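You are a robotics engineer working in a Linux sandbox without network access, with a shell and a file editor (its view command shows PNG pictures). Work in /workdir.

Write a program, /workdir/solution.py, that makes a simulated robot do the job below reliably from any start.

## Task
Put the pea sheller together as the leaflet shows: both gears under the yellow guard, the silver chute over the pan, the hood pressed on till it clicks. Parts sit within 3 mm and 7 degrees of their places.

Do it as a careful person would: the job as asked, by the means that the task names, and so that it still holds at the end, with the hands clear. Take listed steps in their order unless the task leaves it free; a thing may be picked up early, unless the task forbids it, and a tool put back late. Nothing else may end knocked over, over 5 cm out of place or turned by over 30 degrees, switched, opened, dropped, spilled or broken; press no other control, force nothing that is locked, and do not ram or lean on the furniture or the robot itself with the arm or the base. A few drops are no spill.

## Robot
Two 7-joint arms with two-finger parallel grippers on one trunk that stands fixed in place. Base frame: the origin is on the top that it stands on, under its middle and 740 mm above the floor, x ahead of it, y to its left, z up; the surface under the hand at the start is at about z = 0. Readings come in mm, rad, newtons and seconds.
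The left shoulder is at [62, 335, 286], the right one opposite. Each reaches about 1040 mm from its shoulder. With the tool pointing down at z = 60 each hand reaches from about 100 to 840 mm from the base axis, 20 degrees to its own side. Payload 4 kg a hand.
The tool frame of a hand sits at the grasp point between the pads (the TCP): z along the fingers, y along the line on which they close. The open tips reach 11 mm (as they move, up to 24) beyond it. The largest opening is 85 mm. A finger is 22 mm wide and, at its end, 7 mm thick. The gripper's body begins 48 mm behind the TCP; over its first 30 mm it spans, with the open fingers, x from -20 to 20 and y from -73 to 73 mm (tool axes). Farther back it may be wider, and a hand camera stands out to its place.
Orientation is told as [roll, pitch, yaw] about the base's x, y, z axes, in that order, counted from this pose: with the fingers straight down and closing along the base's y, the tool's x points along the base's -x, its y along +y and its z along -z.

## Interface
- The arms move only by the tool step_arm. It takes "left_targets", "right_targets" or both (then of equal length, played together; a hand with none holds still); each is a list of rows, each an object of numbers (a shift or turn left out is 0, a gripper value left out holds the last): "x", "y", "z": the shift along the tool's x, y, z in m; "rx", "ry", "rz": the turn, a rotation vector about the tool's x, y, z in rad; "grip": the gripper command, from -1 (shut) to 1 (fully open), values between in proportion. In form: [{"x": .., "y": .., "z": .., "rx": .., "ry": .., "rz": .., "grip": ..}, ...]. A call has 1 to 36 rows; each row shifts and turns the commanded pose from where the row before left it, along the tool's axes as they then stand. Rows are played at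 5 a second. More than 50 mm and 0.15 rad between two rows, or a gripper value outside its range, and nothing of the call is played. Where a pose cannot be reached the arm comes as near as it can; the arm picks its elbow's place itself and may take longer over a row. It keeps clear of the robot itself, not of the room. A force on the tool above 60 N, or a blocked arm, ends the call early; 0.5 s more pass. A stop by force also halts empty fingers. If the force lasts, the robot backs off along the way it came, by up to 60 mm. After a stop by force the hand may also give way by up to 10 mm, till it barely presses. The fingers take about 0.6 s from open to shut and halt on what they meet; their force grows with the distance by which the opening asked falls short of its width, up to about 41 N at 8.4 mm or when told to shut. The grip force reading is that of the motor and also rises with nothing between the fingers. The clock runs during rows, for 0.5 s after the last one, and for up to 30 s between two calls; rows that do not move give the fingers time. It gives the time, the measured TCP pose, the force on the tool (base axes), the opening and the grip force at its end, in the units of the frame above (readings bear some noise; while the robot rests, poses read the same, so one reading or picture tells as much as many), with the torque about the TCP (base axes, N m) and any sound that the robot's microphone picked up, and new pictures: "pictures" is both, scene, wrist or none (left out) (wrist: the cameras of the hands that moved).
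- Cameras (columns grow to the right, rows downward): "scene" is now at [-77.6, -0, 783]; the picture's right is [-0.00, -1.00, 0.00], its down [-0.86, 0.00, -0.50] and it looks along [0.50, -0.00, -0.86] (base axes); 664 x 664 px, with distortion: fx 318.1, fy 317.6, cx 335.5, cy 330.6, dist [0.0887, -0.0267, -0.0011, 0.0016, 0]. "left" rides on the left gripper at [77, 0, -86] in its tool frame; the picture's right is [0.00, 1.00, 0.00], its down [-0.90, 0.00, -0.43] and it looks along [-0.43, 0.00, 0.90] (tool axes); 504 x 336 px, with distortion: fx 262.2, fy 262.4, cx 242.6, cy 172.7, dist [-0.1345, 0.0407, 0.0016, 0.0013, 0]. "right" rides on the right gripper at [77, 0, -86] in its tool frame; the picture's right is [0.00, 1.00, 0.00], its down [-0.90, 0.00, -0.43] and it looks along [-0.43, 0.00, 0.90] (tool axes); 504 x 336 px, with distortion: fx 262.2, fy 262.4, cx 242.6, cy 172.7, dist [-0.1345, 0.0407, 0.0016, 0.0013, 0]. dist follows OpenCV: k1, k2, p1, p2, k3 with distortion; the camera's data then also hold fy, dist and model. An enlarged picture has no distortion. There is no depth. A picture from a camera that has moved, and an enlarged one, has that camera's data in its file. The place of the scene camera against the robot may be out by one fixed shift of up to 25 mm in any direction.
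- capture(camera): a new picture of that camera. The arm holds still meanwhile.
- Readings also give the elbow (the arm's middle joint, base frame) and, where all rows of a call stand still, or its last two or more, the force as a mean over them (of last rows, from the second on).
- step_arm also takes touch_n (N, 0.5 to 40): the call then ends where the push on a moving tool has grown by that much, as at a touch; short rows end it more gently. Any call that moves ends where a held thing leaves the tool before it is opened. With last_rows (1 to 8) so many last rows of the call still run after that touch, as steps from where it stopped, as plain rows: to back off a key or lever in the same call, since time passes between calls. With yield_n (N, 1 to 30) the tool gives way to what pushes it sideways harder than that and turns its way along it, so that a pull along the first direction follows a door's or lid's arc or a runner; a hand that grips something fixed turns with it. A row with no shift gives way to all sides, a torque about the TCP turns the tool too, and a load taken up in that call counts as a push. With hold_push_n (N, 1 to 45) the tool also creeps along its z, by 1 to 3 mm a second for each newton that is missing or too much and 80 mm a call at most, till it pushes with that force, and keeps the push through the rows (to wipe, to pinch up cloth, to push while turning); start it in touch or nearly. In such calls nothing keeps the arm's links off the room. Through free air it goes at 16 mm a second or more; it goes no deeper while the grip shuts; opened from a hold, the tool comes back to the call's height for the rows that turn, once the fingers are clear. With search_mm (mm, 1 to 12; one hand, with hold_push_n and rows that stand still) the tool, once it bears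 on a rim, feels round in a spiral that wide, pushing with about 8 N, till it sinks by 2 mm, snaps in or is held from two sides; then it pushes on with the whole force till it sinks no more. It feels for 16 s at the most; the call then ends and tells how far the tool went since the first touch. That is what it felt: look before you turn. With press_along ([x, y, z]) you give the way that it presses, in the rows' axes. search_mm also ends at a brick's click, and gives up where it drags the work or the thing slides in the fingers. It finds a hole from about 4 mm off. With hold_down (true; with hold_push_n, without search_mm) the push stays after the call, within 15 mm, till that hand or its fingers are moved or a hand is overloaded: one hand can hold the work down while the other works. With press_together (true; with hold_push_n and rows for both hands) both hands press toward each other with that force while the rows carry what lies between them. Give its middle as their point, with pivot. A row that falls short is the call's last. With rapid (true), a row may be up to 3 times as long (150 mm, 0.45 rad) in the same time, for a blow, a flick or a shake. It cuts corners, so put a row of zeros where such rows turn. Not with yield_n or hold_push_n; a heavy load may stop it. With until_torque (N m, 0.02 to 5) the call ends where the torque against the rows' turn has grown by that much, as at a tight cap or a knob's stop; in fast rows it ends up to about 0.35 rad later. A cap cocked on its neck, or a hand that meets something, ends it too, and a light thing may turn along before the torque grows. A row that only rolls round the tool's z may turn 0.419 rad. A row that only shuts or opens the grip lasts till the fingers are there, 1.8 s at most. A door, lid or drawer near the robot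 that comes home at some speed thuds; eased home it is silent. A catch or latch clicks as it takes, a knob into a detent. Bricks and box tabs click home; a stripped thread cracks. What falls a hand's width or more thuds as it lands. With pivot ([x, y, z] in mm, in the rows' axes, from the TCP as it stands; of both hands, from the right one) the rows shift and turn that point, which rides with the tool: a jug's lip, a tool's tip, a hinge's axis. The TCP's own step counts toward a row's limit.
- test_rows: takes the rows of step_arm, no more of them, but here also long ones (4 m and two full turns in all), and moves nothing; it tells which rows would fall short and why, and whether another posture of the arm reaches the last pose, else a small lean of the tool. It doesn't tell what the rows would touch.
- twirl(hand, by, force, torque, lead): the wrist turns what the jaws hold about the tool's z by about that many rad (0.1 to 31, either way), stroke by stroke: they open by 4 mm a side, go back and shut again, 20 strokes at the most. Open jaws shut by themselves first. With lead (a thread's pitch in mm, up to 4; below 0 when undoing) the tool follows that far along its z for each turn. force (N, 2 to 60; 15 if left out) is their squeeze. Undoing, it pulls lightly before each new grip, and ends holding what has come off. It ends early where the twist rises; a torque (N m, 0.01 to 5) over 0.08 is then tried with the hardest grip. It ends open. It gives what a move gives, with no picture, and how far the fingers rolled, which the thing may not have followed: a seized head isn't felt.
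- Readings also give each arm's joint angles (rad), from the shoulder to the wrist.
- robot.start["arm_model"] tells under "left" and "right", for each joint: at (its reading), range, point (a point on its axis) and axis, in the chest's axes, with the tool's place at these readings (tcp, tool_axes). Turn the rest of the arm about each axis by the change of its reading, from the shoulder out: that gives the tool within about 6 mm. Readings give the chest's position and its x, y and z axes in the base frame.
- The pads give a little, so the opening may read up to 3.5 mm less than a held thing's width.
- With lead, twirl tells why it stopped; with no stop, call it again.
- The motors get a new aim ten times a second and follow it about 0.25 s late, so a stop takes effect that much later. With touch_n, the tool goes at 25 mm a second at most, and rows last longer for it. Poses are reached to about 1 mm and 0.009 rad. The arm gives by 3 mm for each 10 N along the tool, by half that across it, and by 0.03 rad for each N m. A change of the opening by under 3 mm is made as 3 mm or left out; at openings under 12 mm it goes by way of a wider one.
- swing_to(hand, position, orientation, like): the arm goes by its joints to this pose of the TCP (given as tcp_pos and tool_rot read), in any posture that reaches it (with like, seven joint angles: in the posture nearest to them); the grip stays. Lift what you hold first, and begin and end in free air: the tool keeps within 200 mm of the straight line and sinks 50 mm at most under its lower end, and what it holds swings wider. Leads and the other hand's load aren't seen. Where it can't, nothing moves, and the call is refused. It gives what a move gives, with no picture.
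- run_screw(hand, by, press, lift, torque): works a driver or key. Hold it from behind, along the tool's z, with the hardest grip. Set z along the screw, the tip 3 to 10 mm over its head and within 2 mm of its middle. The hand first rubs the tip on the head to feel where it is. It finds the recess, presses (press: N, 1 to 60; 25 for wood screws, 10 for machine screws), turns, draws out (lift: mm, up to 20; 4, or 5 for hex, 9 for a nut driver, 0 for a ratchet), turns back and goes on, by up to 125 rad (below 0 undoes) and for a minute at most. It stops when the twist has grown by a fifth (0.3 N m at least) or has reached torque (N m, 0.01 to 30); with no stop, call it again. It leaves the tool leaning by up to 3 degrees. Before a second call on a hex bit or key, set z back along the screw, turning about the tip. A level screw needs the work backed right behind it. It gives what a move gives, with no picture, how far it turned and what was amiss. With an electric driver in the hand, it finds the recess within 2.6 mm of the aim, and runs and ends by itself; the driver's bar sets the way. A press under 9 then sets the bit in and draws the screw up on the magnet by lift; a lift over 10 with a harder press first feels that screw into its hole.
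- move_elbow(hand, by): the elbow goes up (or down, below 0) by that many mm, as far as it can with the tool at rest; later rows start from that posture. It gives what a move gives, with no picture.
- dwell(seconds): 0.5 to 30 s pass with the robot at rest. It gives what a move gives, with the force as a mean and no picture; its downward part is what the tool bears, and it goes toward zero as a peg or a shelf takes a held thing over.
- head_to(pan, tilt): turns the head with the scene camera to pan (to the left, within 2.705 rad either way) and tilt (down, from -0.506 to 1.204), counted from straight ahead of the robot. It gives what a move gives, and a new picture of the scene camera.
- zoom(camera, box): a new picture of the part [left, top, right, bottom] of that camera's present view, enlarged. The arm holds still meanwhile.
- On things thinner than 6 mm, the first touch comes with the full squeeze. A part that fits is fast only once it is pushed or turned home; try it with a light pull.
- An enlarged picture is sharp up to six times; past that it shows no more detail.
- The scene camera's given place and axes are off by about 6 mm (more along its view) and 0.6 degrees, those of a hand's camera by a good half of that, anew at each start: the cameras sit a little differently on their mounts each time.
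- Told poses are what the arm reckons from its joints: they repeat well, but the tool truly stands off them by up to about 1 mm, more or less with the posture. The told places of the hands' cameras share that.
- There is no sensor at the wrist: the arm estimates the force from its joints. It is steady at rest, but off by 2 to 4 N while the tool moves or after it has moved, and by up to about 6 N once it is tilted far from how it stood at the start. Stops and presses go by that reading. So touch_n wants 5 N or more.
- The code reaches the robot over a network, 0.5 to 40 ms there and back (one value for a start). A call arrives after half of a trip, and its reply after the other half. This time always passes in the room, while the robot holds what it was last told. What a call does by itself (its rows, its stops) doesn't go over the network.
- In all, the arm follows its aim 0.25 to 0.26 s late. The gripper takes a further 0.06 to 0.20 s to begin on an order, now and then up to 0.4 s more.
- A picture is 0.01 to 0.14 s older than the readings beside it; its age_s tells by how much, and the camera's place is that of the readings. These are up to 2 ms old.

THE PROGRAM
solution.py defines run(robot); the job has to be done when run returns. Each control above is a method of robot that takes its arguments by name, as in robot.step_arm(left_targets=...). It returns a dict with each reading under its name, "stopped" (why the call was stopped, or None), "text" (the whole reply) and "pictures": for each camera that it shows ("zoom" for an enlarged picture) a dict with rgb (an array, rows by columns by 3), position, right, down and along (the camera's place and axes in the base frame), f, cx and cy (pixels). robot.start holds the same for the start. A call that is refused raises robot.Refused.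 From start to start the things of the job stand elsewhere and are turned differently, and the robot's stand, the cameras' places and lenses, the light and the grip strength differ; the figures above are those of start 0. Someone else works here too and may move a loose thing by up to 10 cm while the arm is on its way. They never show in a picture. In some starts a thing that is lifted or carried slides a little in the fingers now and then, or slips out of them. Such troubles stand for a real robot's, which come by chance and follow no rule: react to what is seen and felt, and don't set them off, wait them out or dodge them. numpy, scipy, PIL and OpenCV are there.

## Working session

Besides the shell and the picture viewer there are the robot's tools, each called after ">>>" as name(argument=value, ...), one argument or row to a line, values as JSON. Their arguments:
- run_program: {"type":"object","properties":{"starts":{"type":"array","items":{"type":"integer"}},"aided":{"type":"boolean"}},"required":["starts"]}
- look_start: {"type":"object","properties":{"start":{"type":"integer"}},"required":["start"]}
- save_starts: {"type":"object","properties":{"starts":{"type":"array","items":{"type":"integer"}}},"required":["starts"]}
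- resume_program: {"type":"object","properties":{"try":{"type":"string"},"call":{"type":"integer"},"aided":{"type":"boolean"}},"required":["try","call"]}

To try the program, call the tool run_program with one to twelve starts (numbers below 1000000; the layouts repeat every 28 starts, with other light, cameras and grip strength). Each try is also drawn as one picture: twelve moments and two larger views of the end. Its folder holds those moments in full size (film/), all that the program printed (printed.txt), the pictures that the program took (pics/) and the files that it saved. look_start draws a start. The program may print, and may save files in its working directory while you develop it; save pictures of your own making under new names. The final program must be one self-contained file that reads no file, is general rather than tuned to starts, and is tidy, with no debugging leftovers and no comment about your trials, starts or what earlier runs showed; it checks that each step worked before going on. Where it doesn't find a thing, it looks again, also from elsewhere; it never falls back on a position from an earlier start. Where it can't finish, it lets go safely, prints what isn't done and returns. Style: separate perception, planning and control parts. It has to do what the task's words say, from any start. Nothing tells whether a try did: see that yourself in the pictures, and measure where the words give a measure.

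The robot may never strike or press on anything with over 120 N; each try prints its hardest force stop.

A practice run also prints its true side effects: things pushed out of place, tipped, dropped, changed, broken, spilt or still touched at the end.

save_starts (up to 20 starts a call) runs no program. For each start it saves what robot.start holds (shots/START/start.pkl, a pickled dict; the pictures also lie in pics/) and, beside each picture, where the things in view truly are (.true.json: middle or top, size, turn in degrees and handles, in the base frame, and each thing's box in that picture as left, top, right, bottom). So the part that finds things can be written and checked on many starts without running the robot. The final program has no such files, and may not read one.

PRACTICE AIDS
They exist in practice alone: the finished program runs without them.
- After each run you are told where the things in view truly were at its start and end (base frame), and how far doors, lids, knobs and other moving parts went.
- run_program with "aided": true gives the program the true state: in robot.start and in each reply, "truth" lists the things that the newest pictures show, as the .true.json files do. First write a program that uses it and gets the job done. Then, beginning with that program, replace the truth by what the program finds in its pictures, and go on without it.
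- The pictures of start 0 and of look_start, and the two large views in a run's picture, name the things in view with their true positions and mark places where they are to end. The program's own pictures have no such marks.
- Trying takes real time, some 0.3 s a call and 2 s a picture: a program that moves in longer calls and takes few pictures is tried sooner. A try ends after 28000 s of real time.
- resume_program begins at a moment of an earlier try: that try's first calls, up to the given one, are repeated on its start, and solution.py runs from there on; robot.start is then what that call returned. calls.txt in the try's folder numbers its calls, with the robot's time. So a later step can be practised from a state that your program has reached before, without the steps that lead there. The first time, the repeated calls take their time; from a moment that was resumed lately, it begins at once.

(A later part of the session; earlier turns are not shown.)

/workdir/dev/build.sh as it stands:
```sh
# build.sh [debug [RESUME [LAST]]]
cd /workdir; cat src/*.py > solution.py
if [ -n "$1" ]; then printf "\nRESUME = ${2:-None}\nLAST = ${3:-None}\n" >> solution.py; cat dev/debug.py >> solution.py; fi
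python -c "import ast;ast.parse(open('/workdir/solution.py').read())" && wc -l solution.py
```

```bash
cd /workdir && cat src/40_planning.py
```

```text
# =============================================================================================
# Planning: the arms' geometry, grasps and routes
# =============================================================================================

HANDS = ('left', 'right')
TOOL_DOWN = np.diag([-1., 1., -1.])
LIMB_RADIUS = 48.0


@functools.cache
def draw_limb(length):
    angles = np.arange(8) * np.pi / 4
    return Shape([Prism(2, np.c_[np.cos(angles), np.sin(angles)] * (LIMB_RADIUS + 3), -40, length + 40)], 40)


class Chain:
    """The joints of one arm, from the robot's own model of it."""

    def __init__(self, model, chest):
        self.zero, self.limits = np.array(model['at']), np.array(model['range'])
        self.points, self.axes = apply(chest, model['point']), unit(np.array(model['axis']) @ chest[:3, :3].T)
        self.tool = chest @ pose(model['tcp'], Rotation.from_matrix(np.transpose(model['tool_axes'])).as_matrix())
        self.cross = np.array([np.cross(np.eye(3), axis) for axis in self.axes])
        self.shoulder = np.r_[self.points[0, :2], self.points[1, 2]]
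        self.side = np.sign(self.shoulder[1])
        self.wrist = apply(inverse(self.tool), self.points[5])
        self.span = np.linalg.norm(np.diff(self.points[[1, 3, 5]], axis=0), axis=1).sum()

    def forward(self, joints):
        """The tool's pose, and a point and the direction of each joint's axis."""
        angles = (joints - self.zero)[:, None, None]
        links = np.tile(np.eye(4), (7, 1, 1))
        links[:, :3, :3] += np.sin(angles) * self.cross + (1 - np.cos(angles)) * self.cross @ self.cross
        links[:, :3, 3] = self.points - np.einsum('nij,nj->ni', links[:, :3, :3], self.points)
        for k in range(1, 7):
            links[k] = links[k - 1] @ links[k]
        points = np.einsum('nij,nj->ni', links[:, :3, :3], self.points) + links[:, :3, 3]
        return links[6] @ self.tool, points, np.einsum('nij,nj->ni', links[:, :3, :3], self.axes)

    def follow(self, joints, goal):
        """The joints after a short move to a pose, made with the least motion as the robot makes it;
        None if the pose is out of reach that way."""
        for _ in range(25):
            tool, points, axes = self.forward(joints)
            error = np.r_[(goal[:3, 3] - tool[:3, 3]) / 1000, cv2.Rodrigues(goal[:3, :3] @ tool[:3, :3].T)[0][:, 0]]
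            if np.abs(error).max() < 5e-4:
                return joints
            jacobian = np.vstack([np.cross(axes, tool[:3, 3] - points).T / 1000, axes.T])
            for _ in range(2):
                step = jacobian.T @ np.linalg.solve(jacobian @ jacobian.T + 2e-5 * np.eye(6), error)
                stopped = np.where(step > 0, joints >= self.limits[:, 1], joints <= self.limits[:, 0])
                if not stopped.any():
                    break
                jacobian[:, stopped] = 0
            joints = np.clip(joints + step * min(1, .12 / np.abs(step).max()), *self.limits.T)
        return None

    def bearing(self, point):
        """The angle from straight ahead at which a point lies from the shoulder, toward the other arm."""
        return -self.side * np.arctan2(*(point - self.shoulder)[1::-1])

    def facing(self, point):
        """A plain posture, elbow up, toward a point."""
        return np.array([self.bearing(point), .6, 0, 1.5, 0, 1, 0])

    def roll_after(self, joints, spin, goal):
        """About where the last joint stands once the hand has gone to a goal, spinning so far about the upright."""
        swing = self.bearing(apply(goal, self.wrist)) - self.bearing(self.skeleton(joints)[3])
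        return joints[6] - swing - self.side * spin

    def slack(self, joints):
        """How far the joint that is nearest to its end still is from it."""
        return np.min(np.abs(joints[:, None] - self.limits))

    def skeleton(self, joints):
        """Foot, shoulder, elbow, wrist and the back of the hand."""
        tool, points, _ = self.forward(joints)
        return np.array([self.shoulder * (1, 1, 0), self.shoulder, points[3], points[5], apply(tool, -180 * Z)])

    def bodies(self, joints, width, blur):
        """The whole arm with its hand."""
        bones = self.skeleton(joints)
        limbs = [Body(draw_limb(round(np.linalg.norm(b - a), -1)), pose(a, rotation_between(Z, unit(b - a))), blur)
                 for a, b in zip(bones, bones[1:])]
        return limbs + [Body(draw_hand(round(width)), self.forward(joints)[0], blur)]


def thing_at(kind, at):
    return Thing(kind.shape, at, kind=kind)


def footprint(body):
    """The corners of the patch of table that a body covers."""
    corners = apply(body.pose, body.shape.verts)[:, :2]
    return list(corners[ConvexHull(corners).vertices])


def depth_within(sides, points):
    """How far the points lie inside a convex outline on the table."""
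    return -np.max(points[:, :2] @ sides[:, :2].T + sides[:, 2], axis=1)


class Bench:
    """What is known of the table and of the things on it."""

    def __init__(self, arms):
        self.frame = None
        self.loose, self.seated = [], []
        self.ground = []        # the corners of the frame and of the places from which parts were taken
        self._feet = [arm.chain.shoulder[:2] for arm in arms] + [np.array([-30, 0])]
        self._air = [point[:2] for arm in arms for joints in (arm.joints, arm.ready)
                     for point in arm.chain.skeleton(joints)]
        self._outlines = {}

    def outlines(self):
        """The outline of what is known to be table, and that of the space which is known to be free of walls."""
        key = (len(self.ground), *self.loose)
        if key not in self._outlines:
            used = self.ground + [corner for thing in self.loose if thing.kind is not LEAFLET
                                  for corner in footprint(thing)]
            around = [corner + 35 * way[:2] for corner in used for way in (X, -X, Y, -Y)]
            table = self._feet + used + [leaflet.centre[:2] for leaflet in self.known(LEAFLET)]
            self._outlines = {key: (ConvexHull(table).equations, ConvexHull(self._air + around).equations)}
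        return self._outlines[key]

    def within_table(self, points):
        return depth_within(self.outlines()[0], points)

    def overhang(self, points):
        return -depth_within(self.outlines()[1], points).min()

    def bodies(self, but=None):
        return [body for body in (self.frame, *self.loose, *self.seated) if body not in (None, but)]

    def add(self, kind, at):
        self.loose.append(thing_at(kind, at))

    def take(self, thing):
        self.loose.remove(thing)
        self.ground += footprint(thing)

    def known(self, kind):
        return [thing for thing in self.loose if thing.kind is kind]

    def missing(self, kind):
        return kind.count - sum(thing.kind is kind for thing in self.loose + self.seated)

    def on_board(self, points):
        local, board = apply(inverse(self.frame.pose), points), FRAME.shape
        return np.all((local[..., :2] > board.lo[:2]) & (local[..., :2] < board.hi[:2]), axis=-1)


@dataclass(eq=False)
class Grasp:
    pinch: Pinch
    closing: np.ndarray     # the tool's pose in the part's axes as the jaws begin to close
    held: np.ndarray        # the same once the part has turned square with the pads
    cost: float


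@dataclass(eq=False)
class Load:
    kind: Kind
    grip: np.ndarray        # the part's pose in the tool's axes
    width: float


@dataclass(eq=False)
class Transfer:
    """How to bring a thing to its seat or, where that can't be done at once, to a better place on the table."""
    arm: object
    thing: Thing
    grasp: Grasp
    opening: float
    path: list              # from where the hand is to where it looks at the thing
    target: np.ndarray
    final: bool


def either_way(amounts):
    return dict.fromkeys(sign * amount for amount in amounts for sign in SIDES)


def bites(kind, pinch, held):
    """Whether both pads get enough of a part."""
    x, y, z = apply(inverse(held), kind.shape.skin).T
    covered = (np.abs(x) < 11) & (z < tip_reach(pinch.width) - .5)
    least = 18 / (2 * kind.shape.step) ** 2
    return all(np.sum(covered & (side * y > pinch.width / 2 - 2)) > least for side in SIDES)


@functools.cache
def grasps_of(kind, down):
    """All grasps of a part that lies with that side down, the easiest first."""
    down, grasps = np.array(down), []
    floor = np.max(kind.shape.verts @ down)
    for pinch in kind.pinches:
        if abs(pinch.axis @ down) > .2:
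            continue
        point = np.array(pinch.point, float)
        sink = unit(down - pinch.axis * (pinch.axis @ down))
        depths = list(dict.fromkeys(min(depth, floor - point @ down - 3.2) for depth in pinch.depths))
        for side, tilt, depth, slide in itertools.product(SIDES, np.radians(np.arange(-66, 67, 11)), depths,
                                                          either_way(pinch.slides)):
            across = side * pinch.axis
            ahead = np.cross(across, sink)
            along = sink * np.cos(tilt) + ahead * np.sin(tilt)
            tips = sink * (depth - 11 * abs(np.sin(tilt))) + ahead * (slide + 7 * np.sin(tilt))
            tips = point + (along * depth if pinch.radial else tips)
            held = pose(tips - along * tip_reach(pinch.width), np.c_[np.cross(across, along), across, along])
            cost = pinch.cost + 1.2 * abs(tilt) + .35 * depths.index(depth) + .3 * np.sqrt(abs(slide))
            if bites(kind, pinch, held):
                grasps += [Grasp(pinch, turned_about(held, point, down * skew), held, cost + 3 * abs(skew))
                           for skew in either_way(pinch.skews)]
    return sorted(grasps, key=lambda grasp: grasp.cost)


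def lean_of(tool):
    return np.arccos(np.clip(-tool[2, 2], -1, 1))


def spin_between(a, b):
    """The turn about the upright that takes one pose nearest to the other."""
    change = b[:3, :3] @ a[:3, :3].T
    return np.arctan2(change[1, 0] - change[0, 1], change[0, 0] + change[1, 1])


def backed(tool, distance):
    return tool @ pose(-distance * Z)


def between(start, goal, longest, widest=.14):
    """Poses along the straight way to the goal, no more than so far and so wide apart."""
    count = int(np.ceil(max(1, gap_between(start, goal) / longest, angle_between(start, goal) / widest)))
    return [part_way(start, goal, share) for share in np.arange(1, count + 1) / count]


def crossing(corners, start, goal, spin):
    """Waypoints along a line through the corners, on which the tool spins about the upright as it tilts."""
    tilt = rotvec_of(start[:3, :3].T @ turn(-Z * spin) @ goal[:3, :3])
    lengths = np.cumsum(np.r_[0, np.linalg.norm(np.diff(corners, axis=0), axis=1) + 1])
    knots = lengths / lengths[-1]
    count = max(1, int(np.ceil((abs(spin) + np.linalg.norm(tilt)) / .8)))
    return [pose([np.interp(share, knots, column) for column in np.transpose(corners)],
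                 turn(Z * spin * share) @ start[:3, :3] @ turn(tilt * share))
            for share in np.unique(np.round(np.r_[knots, np.arange(count) / count], 3))]


@functools.cache
def feelers(shape, most):
    """Points that stand for a shape in tests for collisions."""
    return np.vstack([shape.verts, thinned(shape.points, most), thinned(shape.skin, most)])


def hand_points(width, load, most):
    points = feelers(draw_hand(round(width)), most)
    return np.vstack([points, apply(load.grip, feelers(load.kind.shape, most))]) if load else points


LOOK_BACK = 90.0        # how far short of a grasp the hand stops to look
ELBOW_ROOM = 130.0      # from how far off a neighbour may be in the way of a grasp
HOVER = 14.0            # how far above the mouth of its seat a part is looked at


class Planner:
    """Finds grasps and routes that keep clear of all that is known. 'confirm' asks the robot about a path."""

    def __init__(self, arms, bench, confirm):
        self.arms, self.bench, self.confirm = arms, bench, confirm

    def obstacles(self, arm, but=None, parked=True):
        """All that an arm has to keep clear of, with the other arm parked or where it now is."""
        other, = (other for other in self.arms if other is not arm)
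        return self.bench.bodies(but) + (other.parked if parked else other.bodies()) + [Body(HEAD_POST, np.eye(4))]

    @staticmethod
    def hand_clearance(tool, width, obstacles, load=None, most=1500):
        points = apply(tool, hand_points(width, load, most))
        lo, hi = points.min(0), points.max(0)
        return min([lo[2], 20.0] + [body.clearance(points) for body in obstacles if body.near(lo - 20, hi + 20)])

    def limbs_clear(self, arm, joints, obstacles):
        bones = arm.chain.skeleton(joints)[1:]
        balls = np.vstack([np.linspace(a, b, 8) for a, b in zip(bones, bones[1:])])[2:]
        lo, hi = balls.min(0) - 80, balls.max(0) + 80
        overhang = self.bench.overhang(bones)
        return (lo[2] > -15 and (overhang < 70 or overhang < self.bench.overhang(arm.chain.skeleton(arm.joints)) + 10)
                and all(body.clearance(balls, LIMB_RADIUS) > 8 for body in obstacles if body.near(lo, hi)))

    def can_hold(self, arm, tool, obstacles):
        """Whether the arm, elbow up, has room to hold its hand at a pose."""
        joints = arm.chain.follow(arm.chain.facing(tool[:3, 3]), tool)
        return joints is not None and self.limbs_clear(arm, joints, obstacles)

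    def trace(self, arm, joints, waypoints, obstacles, width=None, load=None, margin=0.0):
        """The joints after a path, or None if it is out of reach or blocked. Without a width the hand isn't tested."""
        for start, goal in zip(waypoints, waypoints[1:]):
            for tool in between(start, goal, 30, .15):
                slack, joints = arm.chain.slack(joints), arm.chain.follow(joints, tool)
                if joints is None or arm.chain.slack(joints) < .03 < slack or not self.limbs_clear(arm, joints, obstacles):
                    return None
                if width is not None and self.hand_clearance(tool, width, obstacles + [arm.foot], load, 150) < margin:
                    return None
        return joints

    def routes(self, arm, joints, start, goal, obstacles, width, load=None):
        """Ways through free air, each with the joints at its end: up, across and down, the lowest first."""
        if gap_between(start, goal) < 45 and angle_between(start, goal) < .5:
            end = self.trace(arm, joints, [start, goal], obstacles, width, None, 1)
            if end is not None:
                yield [goal], end
        hang = max(-np.min(hand_points(width, load, 150) @ tool[2, :3]) for tool in (start, goal))
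        spin = spin_between(start, goal)
        spins = sorted((spin, spin - np.copysign(2 * np.pi, spin)),
                       key=lambda turning: abs(arm.chain.roll_after(joints, turning, goal)) // 2.8 + abs(turning) / 7)
        for turning, detour, height in itertools.product(spins, (False, True), (105, 172, 290, 45)):
            if abs(arm.chain.roll_after(joints, turning, goal)) > 3.9:
                continue
            up, over = (shifted(tool, Z * max(0, height + hang - tool[2, 3])) for tool in (start, goal))
            hub = np.r_[350, .3 * arm.chain.shoulder[1], max(up[2, 3], over[2, 3])]
            across = crossing([up[:3, 3]] + [hub] * detour + [over[:3, 3]], start, goal, turning)
            end = self.trace(arm, joints, [start, up], obstacles)
            if end is not None:
                end = self.trace(arm, end, across, obstacles, width, load, 15)
            if end is not None:
                end = self.trace(arm, end, [over, goal], obstacles, width, load, 2)
            if end is not None and np.all(np.abs(end[::2]) < arm.chain.limits[::2, 1] - .15):
                yield across + [goal], end

    def route(self, arm, goal):
        """A way from where the hand is to a pose, or None."""
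        obstacles = self.obstacles(arm, parked=False)
        for path, _ in self.routes(arm, arm.joints, arm.tool, goal, obstacles, arm.width, arm.load):
            if self.confirm(arm, path):
                return path
        return None

    def way_back(self, arm):
        """A way home that begins by going back along the hand's trail, raised clear of things; or None."""
        obstacles, path, joints = self.obstacles(arm, parked=False), [arm.tool], arm.joints
        for past in arm.trail[::-1][:20]:
            for raised in (shifted(past, Z * rise) for rise in (0, 30, 70, 130)):
                end = self.trace(arm, joints, [path[-1], raised], obstacles, arm.width, arm.load, 8)
                if end is not None:
                    path, joints = path + [raised], end
                    for onward, _ in self.routes(arm, joints, raised, arm.home, obstacles, arm.width, arm.load):
                        if self.confirm(arm, path[1:] + onward):
                            return path[1:] + onward
                    break
        return None

    def way_out(self, arm):
        """A straight way to where the joints can swing freely back to their usual posture, or None."""
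        obstacles = self.obstacles(arm, parked=False)
        for rise, share in itertools.product((220, 140, 70, 0), (0, .3)):
            up = shifted(arm.tool, Z * rise)
            path = [up, shifted(up, (arm.home - up)[:3, 3] * share)]
            joints = self.trace(arm, arm.joints, [arm.tool] + path, obstacles)
            if joints is not None and self.confirm(arm, path) and all(
                    self.limbs_clear(arm, posture, obstacles)
                    and self.hand_clearance(arm.chain.forward(posture)[0], arm.width, obstacles, arm.load, 150) > 15
                    for posture in np.linspace(joints, arm.ready, 25)):
                return path
        return None

    @staticmethod
    def strain(arm, tool):
        """A cost for a pose that rises toward the ends of the arm's reach."""
        reach = np.linalg.norm(apply(tool, arm.chain.wrist) - arm.chain.shoulder)
        if not 258 < reach < arm.chain.span - 8:
            return np.inf
        return reach / 1500 + max(0, 310 - reach) / 100 + max(0, reach - arm.chain.span + 50) / 40

    def opening_for(self, arm, thing, grasp):
        """How wide to open for a grasp, or None if there is no room for it."""
        obstacles = self.obstacles(arm, thing)
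        tool, width = thing.pose @ grasp.closing, grasp.pinch.width
        if not self.can_hold(arm, tool, obstacles):
            return None
        obstacles.append(arm.foot)
        askew = angle_between(grasp.closing, grasp.held)
        if self.hand_clearance(tool, width, obstacles) < 1.5:
            return None
        if askew > .05:
            squared = apply(tool @ inverse(grasp.held), feelers(thing.shape, 150))
            if min(body.clearance(squared) for body in obstacles) < 2:
                return None
        for spare, margin in ((22, 2.5), (14, 2.5), (8, 1.5)):
            opening = min(85, width + spare + 40 * askew)
            ways = (tool, backed(tool, 25), backed(tool, 55), shifted(tool, 30 * Z), shifted(tool, 70 * Z))
            if (self.hand_clearance(tool, opening, [thing]) > 1.5
                    and all(self.hand_clearance(at, opening, obstacles) > margin for at in ways)):
                return opening
        return None

    def picks(self, things):
        """All grasps of these things that are within reach, with their costs."""
        for thing in things:
            down, thing.pose = thing.kind.down_of(thing.pose)
            for grasp, arm in itertools.product(grasps_of(thing.kind, tuple(down)), self.arms):
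                tool = thing.pose @ grasp.closing
                cost = grasp.cost + self.strain(arm, tool) + .08 * abs(spin_between(arm.tool, tool))
                if cost < np.inf:
                    at_hand = gap_between(arm.tool, backed(tool, LOOK_BACK)) < 30
                    yield cost - .4 * at_hand, arm, thing, grasp

    def seat_poses(self, step):
        return [self.bench.frame.pose @ pose(step.seat) @ way for way in step.turns]

    def can_seat(self, arm, step, target, held, width):
        """Whether the hand has room to set a part at its seat and to let go of it."""
        tool = shifted(target @ held, Z * step.drop)
        obstacles = [self.bench.frame, *self.bench.seated]
        return (self.strain(arm, tool) < np.inf
                and all(self.hand_clearance(shifted(tool, Z * up), width + spare, obstacles) > .8
                        for up, spare in ((0, 0), (0, 8), (12, 8), (30, 8))))

    def carry(self, arm, thing, grasp, opening, target, hover, final):
        """A transfer by this grasp, if the arm can make all of it."""
        tool, load = thing.pose @ grasp.closing, Load(thing.kind, inverse(grasp.held), grasp.pinch.width)
        look, lifted, end = backed(tool, LOOK_BACK), shifted(tool, 25 * Z), target @ grasp.held
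        above, others = shifted(end, Z * hover), self.obstacles(arm, thing)
        if not self.can_hold(arm, end, others):
            return None
        for path, joints in itertools.islice(self.routes(arm, arm.joints, arm.tool, look, others + [thing], opening), 2):
            joints = self.trace(arm, joints, [look, tool, lifted], others)
            if joints is None:
                continue
            for onward, last in itertools.islice(self.routes(arm, joints, lifted, above, others, load.width, load), 2):
                if (self.trace(arm, last, [above, end], others) is not None
                        and self.confirm(arm, path + [tool] + onward + [end])):
                    return Transfer(arm, thing, grasp, opening, path, target, final)
        return None

    def first_of(self, options, attempt):
        """What 'attempt' makes of the cheapest option that has room at both ends. An option is a cost, an arm, a
        thing, a grasp and an aim; after one has failed, those that only hold the part a little differently are left."""
        opening_for, failed = functools.cache(self.opening_for), set()
        for _, arm, thing, grasp, aim in sorted(options, key=lambda option: option[0]):
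            manner = (arm, thing, id(aim), *np.round(grasp.closing[:3, :3], 1).flat)
            opening = manner not in failed and opening_for(arm, thing, grasp)
            transfer = opening and attempt(arm, thing, grasp, opening, aim)
            if transfer:
                return transfer
            if opening and transfer is None:
                failed.add(manner)
        return None

    def direct(self, step, picks):
        """A transfer straight into the frame."""
        def attempt(arm, thing, grasp, opening, target):
            return (self.can_seat(arm, step, target, grasp.held, grasp.pinch.width)
                    and self.carry(arm, thing, grasp, opening, target, step.mouth + HOVER - step.seat[2], True))
        options = []
        for (cost, arm, thing, grasp), target in itertools.product(picks, self.seat_poses(step)):
            tool = target @ grasp.held
            if lean_of(tool) < step.lean:
                cost += lean_of(tool) + self.strain(arm, tool) + .08 * abs(spin_between(thing.pose @ grasp.held, tool))
                options += [(cost, arm, thing, grasp, target)] * int(cost < np.inf)
        return self.first_of(options, attempt)

    def spots(self, arm, load, down, near, but=None, drop=1.0, away_from=None):
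        """Free places on the table where the hand can lay its load that side down, letting it fall by no more
        than 'drop', and take it again from above. The roomy ones come first."""
        kind, held = load.kind, inverse(load.grip)
        height = max(0, 2 - self.hand_clearance(kind.resting(down, 0, 0, 0) @ held, load.width, []))
        if height > drop:
            return
        grid = np.stack(np.meshgrid(np.arange(140, 720, 35), np.arange(-600, 500, 35)), axis=-1).reshape(-1, 2)
        reach = np.min([np.linalg.norm(grid - other.chain.shoulder[:2], axis=1) for other in self.arms], axis=0)
        grid = grid[(self.bench.within_table(grid) > 15) & (reach > 270) & (reach < 650)]
        if away_from:
            grid = grid[np.linalg.norm(grid - away_from.centre[:2], axis=1) > ELBOW_ROOM + kind.shape.radius]
        obstacles = self.obstacles(arm, but) + [arm.foot]
        easiest = grasps_of(kind, tuple(down))[:2]
        for room, (x, y) in itertools.product((18, 6), grid[np.argsort(np.linalg.norm(grid - near[:2, 3], axis=1))]):
            if min(body.clearance(np.array([(x, y, 10.)]), 18) for body in obstacles) < room:
                continue
            poses = [kind.resting(down, x, y, yaw, height) for yaw in np.arange(12) * np.pi / 6]
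            for at in sorted(poses, key=lambda at: angle_between(at @ held, near)):
                points, tool, width = apply(at, feelers(kind.shape, 150)), at @ held, min(85, load.width + 20)
                if (self.strain(arm, tool) < .6 and self.bench.within_table(points).min() > room - 18
                        and min(body.clearance(points) for body in obstacles) > room
                        and self.hand_clearance(shifted(tool, 12 * Z), width, obstacles, most=150) > room / 2
                        and self.hand_clearance(tool, width, obstacles, most=150) > 1.5
                        and any(self.hand_clearance(shifted(at @ grasp.held, 5 * Z), min(85, grasp.pinch.width + 30),
                                                    obstacles, most=150) > 7 for grasp in easiest)):
                    yield at

    def indirect(self, picks, away_from=None):
        """A transfer to a place on the table from which the part is easier to take, turned upright if it isn't."""
        def attempt(arm, thing, grasp, opening, aim):
            down, twin = aim
            load = Load(thing.kind, inverse(twin @ grasp.held), grasp.pinch.width)
            spots = self.spots(arm, load, down, thing.pose @ grasp.closing, thing, away_from=away_from)
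            transfers = (self.carry(arm, thing, grasp, opening, spot @ twin, 25, False)
                         for spot in itertools.islice(spots, 0, 12, 4))
            return next(filter(None, transfers), None)
        options = []
        for thing, group in itertools.groupby(picks, lambda pick: pick[2]):
            kind, now = thing.kind, thing.kind.down_of(thing.pose)[0]
            gains = [((down, twin), kind.readiness(down) - kind.readiness(now), kind.resting(down, 0, 0, 0) @ twin)
                     for down, twin in itertools.product(kind.downs, kind.twins)]
            for (cost, arm, _, grasp), (aim, gain, at) in itertools.product(group, gains):
                tool = at @ grasp.held
                if (gain > .3 or aim[0] is now) and abs(tool[2, 1]) < .2 and lean_of(tool) < 1.2:
                    options.append((cost + lean_of(tool) - 6 * gain, arm, thing, grasp, aim))
        return self.first_of(options, attempt)

    def transfer(self, step, things):
        picks = list(self.picks(things))
        return self.direct(step, picks) or self.indirect(picks)

    def clearing(self, thing, neighbours):
        """A transfer that takes one of these neighbours away from a thing that is hemmed in, the nearest first."""
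        points = apply(thing.pose, feelers(thing.shape, 150))
        for other in sorted(neighbours, key=lambda other: np.linalg.norm(points - other.centre, axis=1).min()):
            transfer = self.indirect(self.picks([other]), thing)
            if transfer:
                return transfer
        return None

    @staticmethod
    def lookouts(arm, target, distance, bearings):
        """Poses from which the hand's camera looks at a point, turned by these angles from its shoulder's line."""
        toward = np.arctan2(*(target - arm.chain.shoulder)[1::-1])
        for bearing, tilt in bearings:
            tool = pose(rotation=turn(Z * (toward + bearing * arm.chain.side)) @ TOOL_DOWN @ turn(Y * tilt))
            yield shifted(tool, target - apply(tool @ arm.mount, distance * Z))
```

```bash
cd /workdir && cat dev/sum.py; cat dev/mockall.sh; sh dev/build.sh debug; df -h /workdir | tail -1; du -sh runs
```

```text
import sys,glob,re,itertools
for f in sorted(glob.glob(f'/workdir/runs/{sys.argv[1]}*/log.txt'),key=lambda f:int(f.split('start')[1].split('/')[0])):
    out=[]
    for l in open(f):
        m=re.match(r'\s*[\d.]+ #(\d+)\s+(.*)',l)
        if not m: out.append(l.strip()[:80]) if 'Error' in l else 0; continue
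        n,s=m.groups()
        p=re.match(r'pick (\w)\w+ (\w{3}).* final=(\w+) pinch (\d+) lean (\d+) skew (\S+)',s)
        if p: out.append(f"{p[2]}:{p[1]}{p[5]}"+('*' if p[3]=='False' else '')+(f'p{p[4]}' if p[4]!='0' else '')+(f's{p[6]}' if p[6]!='0.0' else ''))
        elif s.startswith('PRINT'): out.append('DONE' if 'put together' in s else 'STOPPED' if 'Stopped' in s else f"[{s[6:].replace('Setback: ','').replace('the ','')[:60]}]@{n}")
        elif s.startswith('probe'): out.append(f'probe@{n}')
        elif s.startswith(('face','way_out','way_back','inspect','REFUSED')): out.append(s.split()[0]+'@'+n)
        elif s.startswith('all_round'): out.append('look')
        elif s.startswith('STOP') and 'as much as was asked' not in s and 'sank' not in s and 'left the tool' not in s: out.append('{'+s.split('):')[-1][:50]+'}@'+n)
        elif 'heard' in s and 'EXTRA' in s: out.append('<'+re.search(r"'heard': '([^']*)",s)[1]+'>')
        elif s.startswith('press ('): out.append('P'+s[7:9])
        elif s.startswith('END'): out.append(s[4:]+' sim'+l.split()[0])
    o=[]
    for k,g in itertools.groupby(out,lambda s:s.split('@')[0]):
        g=list(g); o.append(g[0]+(f'x{len(g)}' if len(g)>1 else ''))
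    print(f.split('start')[1].split('/')[0]+':',' '.join(o))
export OMP_NUM_THREADS=1 OPENBLAS_NUM_THREADS=1; cd /workdir/dev
(python mock.py "${1:-range(0,28,2)}" > /tmp/a.txt 2>&1 & python mock.py "${2:-range(1,28,2)}" > /tmp/b.txt 2>&1; wait); cat /tmp/a.txt /tmp/b.txt | sort -n -s -k1,1
2427 solution.py
/dev/vda        252G  6.3G   75G   8% /
4.7G	runs
```

>>> run_program(
  starts=[60,62,63,65,68,71,73,76,78,24,26,27],
  aided=true,
)

```text
start 60: the program ran to its end; ended at 307 s after 222 calls; force stops 0; side effects: none; picture: runs/015_start60/film.png
truly, at the start (base frame, mm): pea pan middle [419.0, -224.0, 17.0], turned 165.0 degrees; bronze bearing middle [501.0, 62.0, 7.0], turned -74.0 degrees; bronze bearing middle [326.0, -145.0, 7.0], turned 91.0 degrees; nylon bearing middle [215.0, -16.0, 13.0], turned -54.0 degrees; nylon bearing middle [228.0, -198.0, 13.0], turned -17.0 degrees; pressure block middle [288.0, 121.0, 10.0], turned 58.0 degrees; pressure block middle [240.0, 182.0, 10.0], turned 105.0 degrees; crank roller middle [863.0, -196.0, 11.0], turned 19.0 degrees; plain roller middle [676.0, -235.0, 13.0], turned -152.0 degrees; feed chute middle [16.0, -110.0, 23.0], turned -19.0 degrees; hull chute middle [380.0, 174.0, 18.0], turned -48.0 degrees; gear guard middle [611.0, 117.0, 38.0], turned 51.0 degrees; roller hood middle [860.0, 71.0, 16.0], turned -176.0 degrees
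truly, at the end (base frame, mm): pea pan middle [491.0, -98.0, 35.0], turned -180.0 degrees; bronze bearing middle [501.0, 62.0, 7.0], turned -74.0 degrees; bronze bearing middle [314.0, -144.0, 10.0], turned -142.0 degrees; nylon bearing middle [215.0, -16.0, 13.0], turned -54.0 degrees; nylon bearing middle [228.0, -198.0, 13.0], turned -17.0 degrees; pressure block middle [288.0, 121.0, 10.0], turned 58.0 degrees; pressure block middle [240.0, 182.0, 10.0], turned 105.0 degrees; crank roller middle [863.0, -196.0, 11.0], turned 19.0 degrees; plain roller middle [676.0, -235.0, 13.0], turned -152.0 degrees; feed chute middle [16.0, -110.0, 23.0], turned -19.0 degrees; hull chute middle [380.0, 174.0, 18.0], turned -48.0 degrees; gear guard middle [611.0, 117.0, 38.0], turned 51.0 degrees; roller hood middle [860.0, 71.0, 16.0], turned -176.0 degrees

start 62: the program ran to its end; ended at 588 s after 376 calls; force stops 0; side effects: none; picture: runs/015_start62/film.png
truly, at the start (base frame, mm): pea pan middle [498.0, -290.0, 17.0], turned -84.0 degrees; bronze bearing middle [170.0, -44.0, 7.0], turned -110.0 degrees; bronze bearing middle [474.0, -204.0, 7.0], turned -156.0 degrees; nylon bearing middle [183.0, -206.0, 13.0], turned 82.0 degrees; nylon bearing middle [468.0, 152.0, 13.0], turned 126.0 degrees; pressure block middle [193.0, 162.0, 10.0], turned 127.0 degrees; pressure block middle [324.0, -190.0, 10.0], turned 38.0 degrees; crank roller middle [760.0, -95.0, 11.0], turned -1.0 degrees; plain roller middle [453.0, 61.0, 13.0], turned -2.0 degrees; feed chute middle [51.0, -190.0, 23.0], turned -77.0 degrees; hull chute middle [314.0, -24.0, 18.0], turned -162.0 degrees; gear guard middle [196.0, -97.0, 38.0], turned 106.0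 degrees; roller hood middle [751.0, -309.0, 16.0], turned 150.0 degrees; roller rest middle [740.0, -10.0, 14.0], turned 0.0 degrees; leaflet middle [796.0, 213.0, 133.0], turned 6.0 degrees
truly, at the end (base frame, mm): pea pan middle [490.0, -97.0, 35.0], turned 0.0 degrees; bronze bearing middle [444.0, -30.0, 93.0], turned 180.0 degrees; nylon bearing middle [444.0, -30.0, 113.0], turned 180.0 degrees; crank roller middle [507.0, -30.0, 74.0], turned 0.0 degrees; plain roller middle [482.0, -30.0, 126.0], turned 1.0 degrees; feed chute middle [491.0, -85.0, 107.0], turned 0.0 degrees; hull chute middle [489.0, 25.0, 102.0], turned 0.0 degrees; gear guard middle [419.0, -30.0, 110.0], turned 0.0 degrees; roller hood middle [490.0, -30.0, 154.0], turned 180.0 degrees

start 63: the program ran to its end; ended at 462 s after 314 calls; force stops 0; side effects: none; picture: runs/015_start63/film.png
truly, at the start (base frame, mm): pea pan middle [459.0, -239.0, 17.0], turned 3.0 degrees; bronze bearing middle [353.0, 21.0, 7.0], turned 75.0 degrees; bronze bearing middle [237.0, 30.0, 7.0], turned 88.0 degrees; nylon bearing middle [285.0, 247.0, 13.0], turned -132.0 degrees; nylon bearing middle [456.0, -52.0, 13.0], turned 139.0 degrees; pressure block middle [319.0, 169.0, 10.0], turned 77.0 degrees; pressure block middle [388.0, 164.0, 10.0], turned -54.0 degrees; crank roller middle [216.0, -404.0, 11.0], turned -81.0 degrees; plain roller middle [383.0, -395.0, 18.0], turned -173.0 degrees; feed chute middle [106.0, 210.0, 23.0], turned -54.0 degrees; hull chute middle [388.0, 240.0, 18.0], turned -174.0 degrees; gear guard middle [522.0, 92.0, 38.0], turned 10.0 degrees; roller hood middle [466.0, -504.0, 16.0], turned -84.0 degrees; leaflet middle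 [652.0, -398.0, 133.0], turned -84.0 degrees; roller rest middle [324.0, -381.0, 14.0], turned -86.0 degrees
truly, at the end (base frame, mm): pea pan middle [252.0, -140.0, 35.0], turned 90.0 degrees; bronze bearing middle [320.0, -94.0, 93.0], turned 90.0 degrees; bronze bearing middle [320.0, -186.0, 93.0], turned 90.0 degrees; nylon bearing middle [320.0, -186.0, 113.0], turned -90.0 degrees; nylon bearing middle [320.0, -94.0, 113.0], turned 90.0 degrees; pressure block middle [320.0, -94.0, 137.0], turned 90.0 degrees; pressure block middle [320.0, -186.0, 137.0], turned -90.0 degrees; crank roller middle [320.0, -157.0, 74.0], turned -90.0 degrees; plain roller middle [320.0, -131.0, 126.0], turned -90.0 degrees; feed chute middle [265.0, -139.0, 107.0], turned -90.0 degrees; hull chute middle [375.0, -141.0, 102.0], turned -90.0 degrees; gear guard middle [320.0, -68.0, 110.0], turned -90.0 degrees; roller hood middle [320.0, -140.0, 154.0], turned -90.0 degrees

start 65: the program ran to its end; ended at 544 s after 341 calls; force stops 0; side effects: none; picture: runs/015_start65/film.png
truly, at the start (base frame, mm): pea pan middle [741.0, 96.0, 17.0], turned -28.0 degrees; bronze bearing middle [453.0, 159.0, 7.0], turned 157.0 degrees; bronze bearing middle [285.0, -84.0, 7.0], turned -90.0 degrees; nylon bearing middle [307.0, 183.0, 13.0], turned 15.0 degrees; nylon bearing middle [341.0, 32.0, 13.0], turned 7.0 degrees; pressure block middle [141.0, 132.0, 10.0], turned 62.0 degrees; pressure block middle [324.0, -19.0, 10.0], turned -131.0 degrees; crank roller middle [772.0, -252.0, 11.0], turned -27.0 degrees; plain roller middle [642.0, -25.0, 13.0], turned -95.0 degrees; feed chute middle [200.0, -112.0, 23.0], turned 105.0 degrees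; hull chute middle [179.0, 33.0, 18.0], turned -98.0 degrees; gear guard middle [379.0, -177.0, 38.0], turned -59.0 degrees; roller hood middle [893.0, -41.0, 16.0], turned -55.0 degrees
truly, at the end (base frame, mm): pea pan middle [490.0, -97.0, 35.0], turned 0.0 degrees; bronze bearing middle [444.0, -30.0, 93.0], turned 180.0 degrees; bronze bearing middle [536.0, -30.0, 93.0], turned 0.0 degrees; nylon bearing middle [536.0, -30.0, 113.0], turned 0.0 degrees; nylon bearing middle [444.0, -30.0, 113.0], turned 0.0 degrees; pressure block middle [444.0, -30.0, 137.0], turned -180.0 degrees; crank roller middle [508.0, -30.0, 74.0], turned 0.0 degrees; plain roller middle [481.0, -30.0, 126.0], turned 0.0 degrees; feed chute middle [490.0, -85.0, 107.0], turned 0.0 degrees; hull chute middle [491.0, 25.0, 102.0], turned 0.0 degrees; gear guard middle [419.0, -30.0, 110.0], turned 0.0 degrees; roller hood middle [490.0, -30.0, 154.0], turned 0.0 degrees

start 68: the program ran to its end; ended at 579 s after 369 calls; force stops 0; side effects: none; picture: runs/015_start68/film.png
truly, at the start (base frame, mm): pea pan middle [584.0, -292.0, 17.0], turned 24.0 degrees; bronze bearing middle [569.0, -207.0, 7.0], turned -171.0 degrees; bronze bearing middle [406.0, 167.0, 7.0], turned -62.0 degrees; nylon bearing middle [310.0, 170.0, 13.0], turned 88.0 degrees; nylon bearing middle [185.0, 45.0, 13.0], turned -87.0 degrees; pressure block middle [200.0, -224.0, 10.0], turned 102.0 degrees; pressure block middle [534.0, 145.0, 10.0], turned -12.0 degrees; crank roller middle [836.0, -207.0, 11.0], turned 20.0 degrees; plain roller middle [958.0, 14.0, 13.0], turned 108.0 degrees; feed chute middle [56.0, -142.0, 23.0], turned 42.0 degrees; hull chute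 middle [394.0, -244.0, 18.0], turned 143.0 degrees; gear guard middle [523.0, 83.0, 38.0], turned 5.0 degrees; roller hood middle [710.0, 129.0, 16.0], turned -28.0 degrees
truly, at the end (base frame, mm): pea pan middle [492.0, -98.0, 39.0], turned -1.0 degrees; bronze bearing middle [536.0, -30.0, 93.0], turned -180.0 degrees; bronze bearing middle [444.0, -30.0, 93.0], turned 0.0 degrees; nylon bearing middle [536.0, -30.0, 113.0], turned 0.0 degrees; nylon bearing middle [444.0, -30.0, 113.0], turned 0.0 degrees; pressure block middle [444.0, -30.0, 137.0], turned 1.0 degrees; crank roller middle [507.0, -30.0, 74.0], turned 0.0 degrees; plain roller middle [481.0, -30.0, 126.0], turned 0.0 degrees; feed chute middle [490.0, -85.0, 107.0], turned 0.0 degrees; hull chute middle [490.0, 25.0, 102.0], turned 0.0 degrees; gear guard middle [419.0, -29.0, 110.0], turned 0.0 degrees; roller hood middle [490.0, -30.0, 154.0], turned 0.0 degrees

start 71: the program ran to its end; ended at 664 s after 442 calls; force stops 0; side effects: none; picture: runs/015_start71/film.png
truly, at the start (base frame, mm): pea pan middle [689.0, -196.0, 17.0], turned -180.0 degrees; bronze bearing middle [311.0, -68.0, 7.0], turned 27.0 degrees; bronze bearing middle [288.0, -145.0, 7.0], turned -154.0 degrees; nylon bearing middle [599.0, -195.0, 13.0], turned -38.0 degrees; nylon bearing middle [411.0, 192.0, 13.0], turned 145.0 degrees; pressure block middle [477.0, 95.0, 10.0], turned 96.0 degrees; pressure block middle [261.0, -27.0, 10.0], turned -119.0 degrees; crank roller middle [856.0, -134.0, 11.0], turned -13.0 degrees; plain roller middle [777.0, 30.0, 13.0], turned -177.0 degrees; feed chute middle [270.0, 259.0, 23.0], turned 155.0 degrees; hull chute middle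 [184.0, 122.0, 18.0], turned -69.0 degrees; gear guard middle [392.0, -247.0, 38.0], turned -175.0 degrees; roller hood middle [930.0, -24.0, 16.0], turned 5.0 degrees; leaflet middle [719.0, 251.0, 133.0], turned 5.0 degrees
truly, at the end (base frame, mm): pea pan middle [491.0, -97.0, 35.0], turned -180.0 degrees; bronze bearing middle [444.0, -30.0, 93.0], turned 0.0 degrees; bronze bearing middle [536.0, -30.0, 93.0], turned -180.0 degrees; nylon bearing middle [536.0, -30.0, 113.0], turned 0.0 degrees; nylon bearing middle [444.0, -30.0, 113.0], turned 180.0 degrees; pressure block middle [536.0, -30.0, 137.0], turned 179.0 degrees; pressure block middle [444.0, -30.0, 137.0], turned 180.0 degrees; crank roller middle [506.0, -30.0, 74.0], turned 0.0 degrees; plain roller middle [481.0, -29.0, 126.0], turned 0.0 degrees; feed chute middle [491.0, -85.0, 107.0], turned 0.0 degrees; hull chute middle [490.0, 25.0, 102.0], turned 0.0 degrees; gear guard middle [419.0, -30.0, 110.0], turned 0.0 degrees; roller hood middle [490.0, -30.0, 154.0], turned 0.0 degrees

start 73: the program ran to its end; ended at 475 s after 314 calls; force stops 0; side effects: none; picture: runs/015_start73/film.png
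truly, at the start (base frame, mm): pea pan middle [845.0, 114.0, 17.0], turned -168.0 degrees; bronze bearing middle [463.0, 123.0, 7.0], turned -66.0 degrees; bronze bearing middle [348.0, -336.0, 7.0], turned 148.0 degrees; nylon bearing middle [351.0, -228.0, 13.0], turned 95.0 degrees; nylon bearing middle [183.0, 45.0, 13.0], turned 118.0 degrees; pressure block middle [567.0, -242.0, 10.0], turned -84.0 degrees; pressure block middle [449.0, -245.0, 10.0], turned -43.0 degrees; crank roller middle [867.0, -151.0, 11.0], turned -27.0 degrees; plain roller middle [691.0, -171.0, 13.0], turned 76.0 degrees; feed chute middle [56.0, -137.0, 23.0], turned 37.0 degrees; hull chute middle [221.0, -44.0, 18.0], turned 5.0 degrees; gear guard middle [398.0, 122.0, 38.0], turned -167.0 degrees; roller hood middle [691.0, 97.0, 16.0], turned 46.0 degrees
truly, at the end (base frame, mm): pea pan middle [490.0, -98.0, 35.0], turned 180.0 degrees; bronze bearing middle [536.0, -30.0, 93.0], turned 0.0 degrees; bronze bearing middle [444.0, -30.0, 93.0], turned -180.0 degrees; nylon bearing middle [444.0, -30.0, 113.0], turned -180.0 degrees; nylon bearing middle [536.0, -30.0, 113.0], turned -180.0 degrees; pressure block middle [536.0, -29.0, 137.0], turned 0.0 degrees; pressure block middle [444.0, -30.0, 137.0], turned 0.0 degrees; crank roller middle [506.0, -30.0, 74.0], turned 0.0 degrees; plain roller middle [482.0, -30.0, 126.0], turned 0.0 degrees; feed chute middle [491.0, -85.0, 107.0], turned 0.0 degrees; hull chute middle [490.0, 25.0, 102.0], turned 0.0 degrees; gear guard middle [419.0, -30.0, 110.0], turned 0.0 degrees; roller hood middle [490.0, -30.0, 154.0], turned 0.0 degrees

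start 76: the program ran to its end; ended at 665 s after 410 calls; force stops 0; side effects: none; picture: runs/015_start76/film.png
truly, at the start (base frame, mm): pea pan middle [457.0, -77.0, 17.0], turned -113.0 degrees; bronze bearing middle [27.0, 206.0, 7.0], turned 60.0 degrees; bronze bearing middle [254.0, 109.0, 7.0], turned 123.0 degrees; nylon bearing middle [106.0, -209.0, 13.0], turned -35.0 degrees; nylon bearing middle [135.0, 164.0, 13.0], turned -47.0 degrees; pressure block middle [276.0, 334.0, 10.0], turned 101.0 degrees; pressure block middle [109.0, 35.0, 10.0], turned -83.0 degrees; crank roller middle [178.0, -404.0, 11.0], turned -94.0 degrees; plain roller middle [71.0, -118.0, 13.0], turned 38.0 degrees; feed chute middle [299.0, 218.0, 23.0], turned -22.0 degrees; hull chute middle [453.0, 60.0, 18.0], turned -129.0 degrees; gear guard middle [489.0, 196.0, 38.0], turned -39.0 degrees; roller hood middle [386.0, -349.0, 16.0], turned 125.0 degrees; leaflet middle [568.0, -384.0, 133.0], turned -87.0 degrees; roller rest middle [290.0, -340.0, 14.0], turned -90.0 degrees
truly, at the end (base frame, mm): pea pan middle [201.0, -90.0, 35.0], turned -90.0 degrees; bronze bearing middle [270.0, -136.0, 93.0], turned 90.0 degrees; bronze bearing middle [270.0, -44.0, 93.0], turned 90.0 degrees; nylon bearing middle [270.0, -136.0, 113.0], turned -90.0 degrees; nylon bearing middle [270.0, -44.0, 113.0], turned -90.0 degrees; pressure block middle [270.0, -136.0, 137.0], turned 90.0 degrees; crank roller middle [270.0, -107.0, 74.0], turned -90.0 degrees; plain roller middle [269.0, -82.0, 126.0], turned -90.0 degrees; feed chute middle [215.0, -89.0, 107.0], turned -90.0 degrees; hull chute middle [325.0, -90.0, 102.0], turned -90.0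 degrees; gear guard middle [270.0, -19.0, 110.0], turned -90.0 degrees; roller hood middle [270.0, -90.0, 154.0], turned 90.0 degrees

start 78: the program ran to its end; ended at 320 s after 258 calls; force stops 0; side effects: none; picture: runs/015_start78/film.png
truly, at the start (base frame, mm): pea pan middle [429.0, -244.0, 17.0], turned 15.0 degrees; bronze bearing middle [310.0, 48.0, 7.0], turned 53.0 degrees; bronze bearing middle [296.0, 246.0, 7.0], turned 150.0 degrees; nylon bearing middle [310.0, -23.0, 13.0], turned 154.0 degrees; nylon bearing middle [254.0, 80.0, 13.0], turned -31.0 degrees; pressure block middle [453.0, 128.0, 10.0], turned -171.0 degrees; pressure block middle [368.0, 158.0, 10.0], turned -13.0 degrees; crank roller middle [758.0, -133.0, 11.0], turned -1.0 degrees; plain roller middle [605.0, -221.0, 13.0], turned 82.0 degrees; feed chute middle [188.0, -87.0, 23.0], turned 26.0 degrees; hull chute middle [249.0, -274.0, 18.0], turned -152.0 degrees; gear guard middle [92.0, -55.0, 38.0], turned 175.0 degrees; roller hood middle [867.0, 94.0, 16.0], turned -152.0 degrees
truly, at the end (base frame, mm): pea pan middle [490.0, -97.0, 35.0], turned 0.0 degrees; bronze bearing middle [350.0, 100.0, 10.0], turned 18.0 degrees; bronze bearing middle [444.0, -30.0, 93.0], turned -180.0 degrees; nylon bearing middle [310.0, -23.0, 13.0], turned 154.0 degrees; nylon bearing middle [254.0, 80.0, 13.0], turned -31.0 degrees; pressure block middle [453.0, 128.0, 10.0], turned -171.0 degrees; pressure block middle [368.0, 158.0, 10.0], turned -13.0 degrees; crank roller middle [758.0, -133.0, 11.0], turned -1.0 degrees; plain roller middle [605.0, -221.0, 13.0], turned 82.0 degrees; feed chute middle [188.0, -87.0, 23.0], turned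 26.0 degrees; hull chute middle [249.0, -274.0, 18.0], turned -152.0 degrees; gear guard middle [92.0, -55.0, 38.0], turned 175.0 degrees; roller hood middle [867.0, 94.0, 16.0], turned -152.0 degrees

start 24: the program ran to its end; ended at 523 s after 339 calls; force stops 0; side effects: none; picture: runs/015_start24/film.png
truly, at the start (base frame, mm): pea pan middle [895.0, -21.0, 17.0], turned 174.0 degrees; bronze bearing middle [564.0, -220.0, 7.0], turned -113.0 degrees; bronze bearing middle [236.0, -141.0, 7.0], turned 131.0 degrees; nylon bearing middle [165.0, -229.0, 13.0], turned -83.0 degrees; nylon bearing middle [293.0, -7.0, 13.0], turned -159.0 degrees; pressure block middle [441.0, 162.0, 10.0], turned 163.0 degrees; pressure block middle [532.0, 103.0, 10.0], turned 46.0 degrees; crank roller middle [871.0, -134.0, 11.0], turned 5.0 degrees; plain roller middle [919.0, 97.0, 13.0], turned 37.0 degrees; feed chute middle [269.0, 81.0, 23.0], turned -8.0 degrees; hull chute middle [378.0, -343.0, 18.0], turned -166.0 degrees; gear guard middle [137.0, 50.0, 38.0], turned -166.0 degrees; roller hood middle [667.0, 89.0, 16.0], turned 149.0 degrees
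truly, at the end (base frame, mm): pea pan middle [491.0, -98.0, 35.0], turned -180.0 degrees; bronze bearing middle [444.0, -30.0, 93.0], turned -180.0 degrees; bronze bearing middle [536.0, -30.0, 93.0], turned 180.0 degrees; nylon bearing middle [536.0, -30.0, 113.0], turned 0.0 degrees; nylon bearing middle [444.0, -30.0, 113.0], turned 180.0 degrees; pressure block middle [444.0, -30.0, 137.0], turned 180.0 degrees; pressure block middle [536.0, -30.0, 137.0], turned 0.0 degrees; crank roller middle [508.0, -30.0, 74.0], turned 0.0 degrees; plain roller middle [482.0, -29.0, 126.0], turned 0.0 degrees; feed chute middle [489.0, -85.0, 107.0], turned 0.0 degrees; hull chute middle [490.0, 25.0, 102.0], turned 0.0 degrees; gear guard middle [418.0, -30.0, 110.0], turned 0.0 degrees; roller hood middle [490.0, -30.0, 154.0], turned -180.0 degrees

start 26: the program ran to its end; ended at 585 s after 369 calls; force stops 0; side effects: none; picture: runs/015_start26/film.png
truly, at the start (base frame, mm): pea pan middle [354.0, -206.0, 17.0], turned 0.0 degrees; bronze bearing middle [536.0, -198.0, 7.0], turned -134.0 degrees; bronze bearing middle [319.0, 8.0, 7.0], turned 75.0 degrees; nylon bearing middle [337.0, 206.0, 13.0], turned 43.0 degrees; nylon bearing middle [282.0, 69.0, 13.0], turned 81.0 degrees; pressure block middle [190.0, -43.0, 10.0], turned -17.0 degrees; pressure block middle [540.0, 78.0, 10.0], turned 91.0 degrees; crank roller middle [859.0, -128.0, 11.0], turned -7.0 degrees; plain roller middle [778.0, 114.0, 13.0], turned -103.0 degrees; feed chute middle [168.0, 203.0, 23.0], turned -63.0 degrees; hull chute middle [206.0, -296.0, 18.0], turned 125.0 degrees; gear guard middle [274.0, -110.0, 38.0], turned -159.0 degrees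; roller hood middle [660.0, -170.0, 16.0], turned 74.0 degrees
truly, at the end (base frame, mm): pea pan middle [490.0, -97.0, 35.0], turned 0.0 degrees; bronze bearing middle [444.0, -30.0, 93.0], turned -180.0 degrees; bronze bearing middle [536.0, -30.0, 93.0], turned 0.0 degrees; nylon bearing middle [444.0, -30.0, 113.0], turned 0.0 degrees; nylon bearing middle [536.0, -30.0, 113.0], turned 0.0 degrees; pressure block middle [536.0, -30.0, 137.0], turned -180.0 degrees; crank roller middle [507.0, -30.0, 74.0], turned 0.0 degrees; plain roller middle [482.0, -30.0, 126.0], turned 0.0 degrees; feed chute middle [491.0, -85.0, 107.0], turned 0.0 degrees; hull chute middle [491.0, 25.0, 102.0], turned 0.0 degrees; gear guard middle [419.0, -30.0, 110.0], turned 0.0 degrees; roller hood middle [490.0, -30.0, 154.0], turned 0.0 degrees

start 27: the program ran to its end; ended at 490 s after 333 calls; force stops 0; side effects: none; picture: runs/015_start27/film.png
truly, at the start (base frame, mm): pea pan middle [374.0, 153.0, 17.0], turned 55.0 degrees; bronze bearing middle [464.0, -287.0, 7.0], turned -58.0 degrees; bronze bearing middle [181.0, -131.0, 7.0], turned 109.0 degrees; nylon bearing middle [541.0, -206.0, 13.0], turned 93.0 degrees; nylon bearing middle [475.0, -226.0, 13.0], turned -98.0 degrees; pressure block middle [502.0, 120.0, 10.0], turned 135.0 degrees; pressure block middle [321.0, -1.0, 10.0], turned 55.0 degrees; crank roller middle [859.0, -209.0, 11.0], turned 3.0 degrees; plain roller middle [702.0, -179.0, 13.0], turned 100.0 degrees; feed chute middle [252.0, 226.0, 23.0], turned -174.0 degrees; hull chute middle [223.0, 98.0, 18.0], turned -95.0 degrees; gear guard middle [473.0, 63.0, 38.0], turned 106.0 degrees; roller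 hood middle [793.0, 97.0, 16.0], turned 22.0 degrees
truly, at the end (base frame, mm): pea pan middle [491.0, -99.0, 35.0], turned 0.0 degrees; bronze bearing middle [444.0, -30.0, 93.0], turned 0.0 degrees; bronze bearing middle [536.0, -30.0, 93.0], turned 180.0 degrees; nylon bearing middle [536.0, -30.0, 113.0], turned 180.0 degrees; nylon bearing middle [444.0, -30.0, 113.0], turned 180.0 degrees; pressure block middle [536.0, -30.0, 137.0], turned -180.0 degrees; pressure block middle [444.0, -30.0, 137.0], turned 0.0 degrees; crank roller middle [506.0, -30.0, 74.0], turned 0.0 degrees; plain roller middle [482.0, -31.0, 126.0], turned 0.0 degrees; feed chute middle [236.0, 196.0, 29.0], turned -128.0 degrees; hull chute middle [490.0, 25.0, 102.0], turned 0.0 degrees; gear guard middle [419.0, -30.0, 110.0], turned 0.0 degrees; roller hood middle [490.0, -30.0, 154.0], turned 0.0 degrees
```

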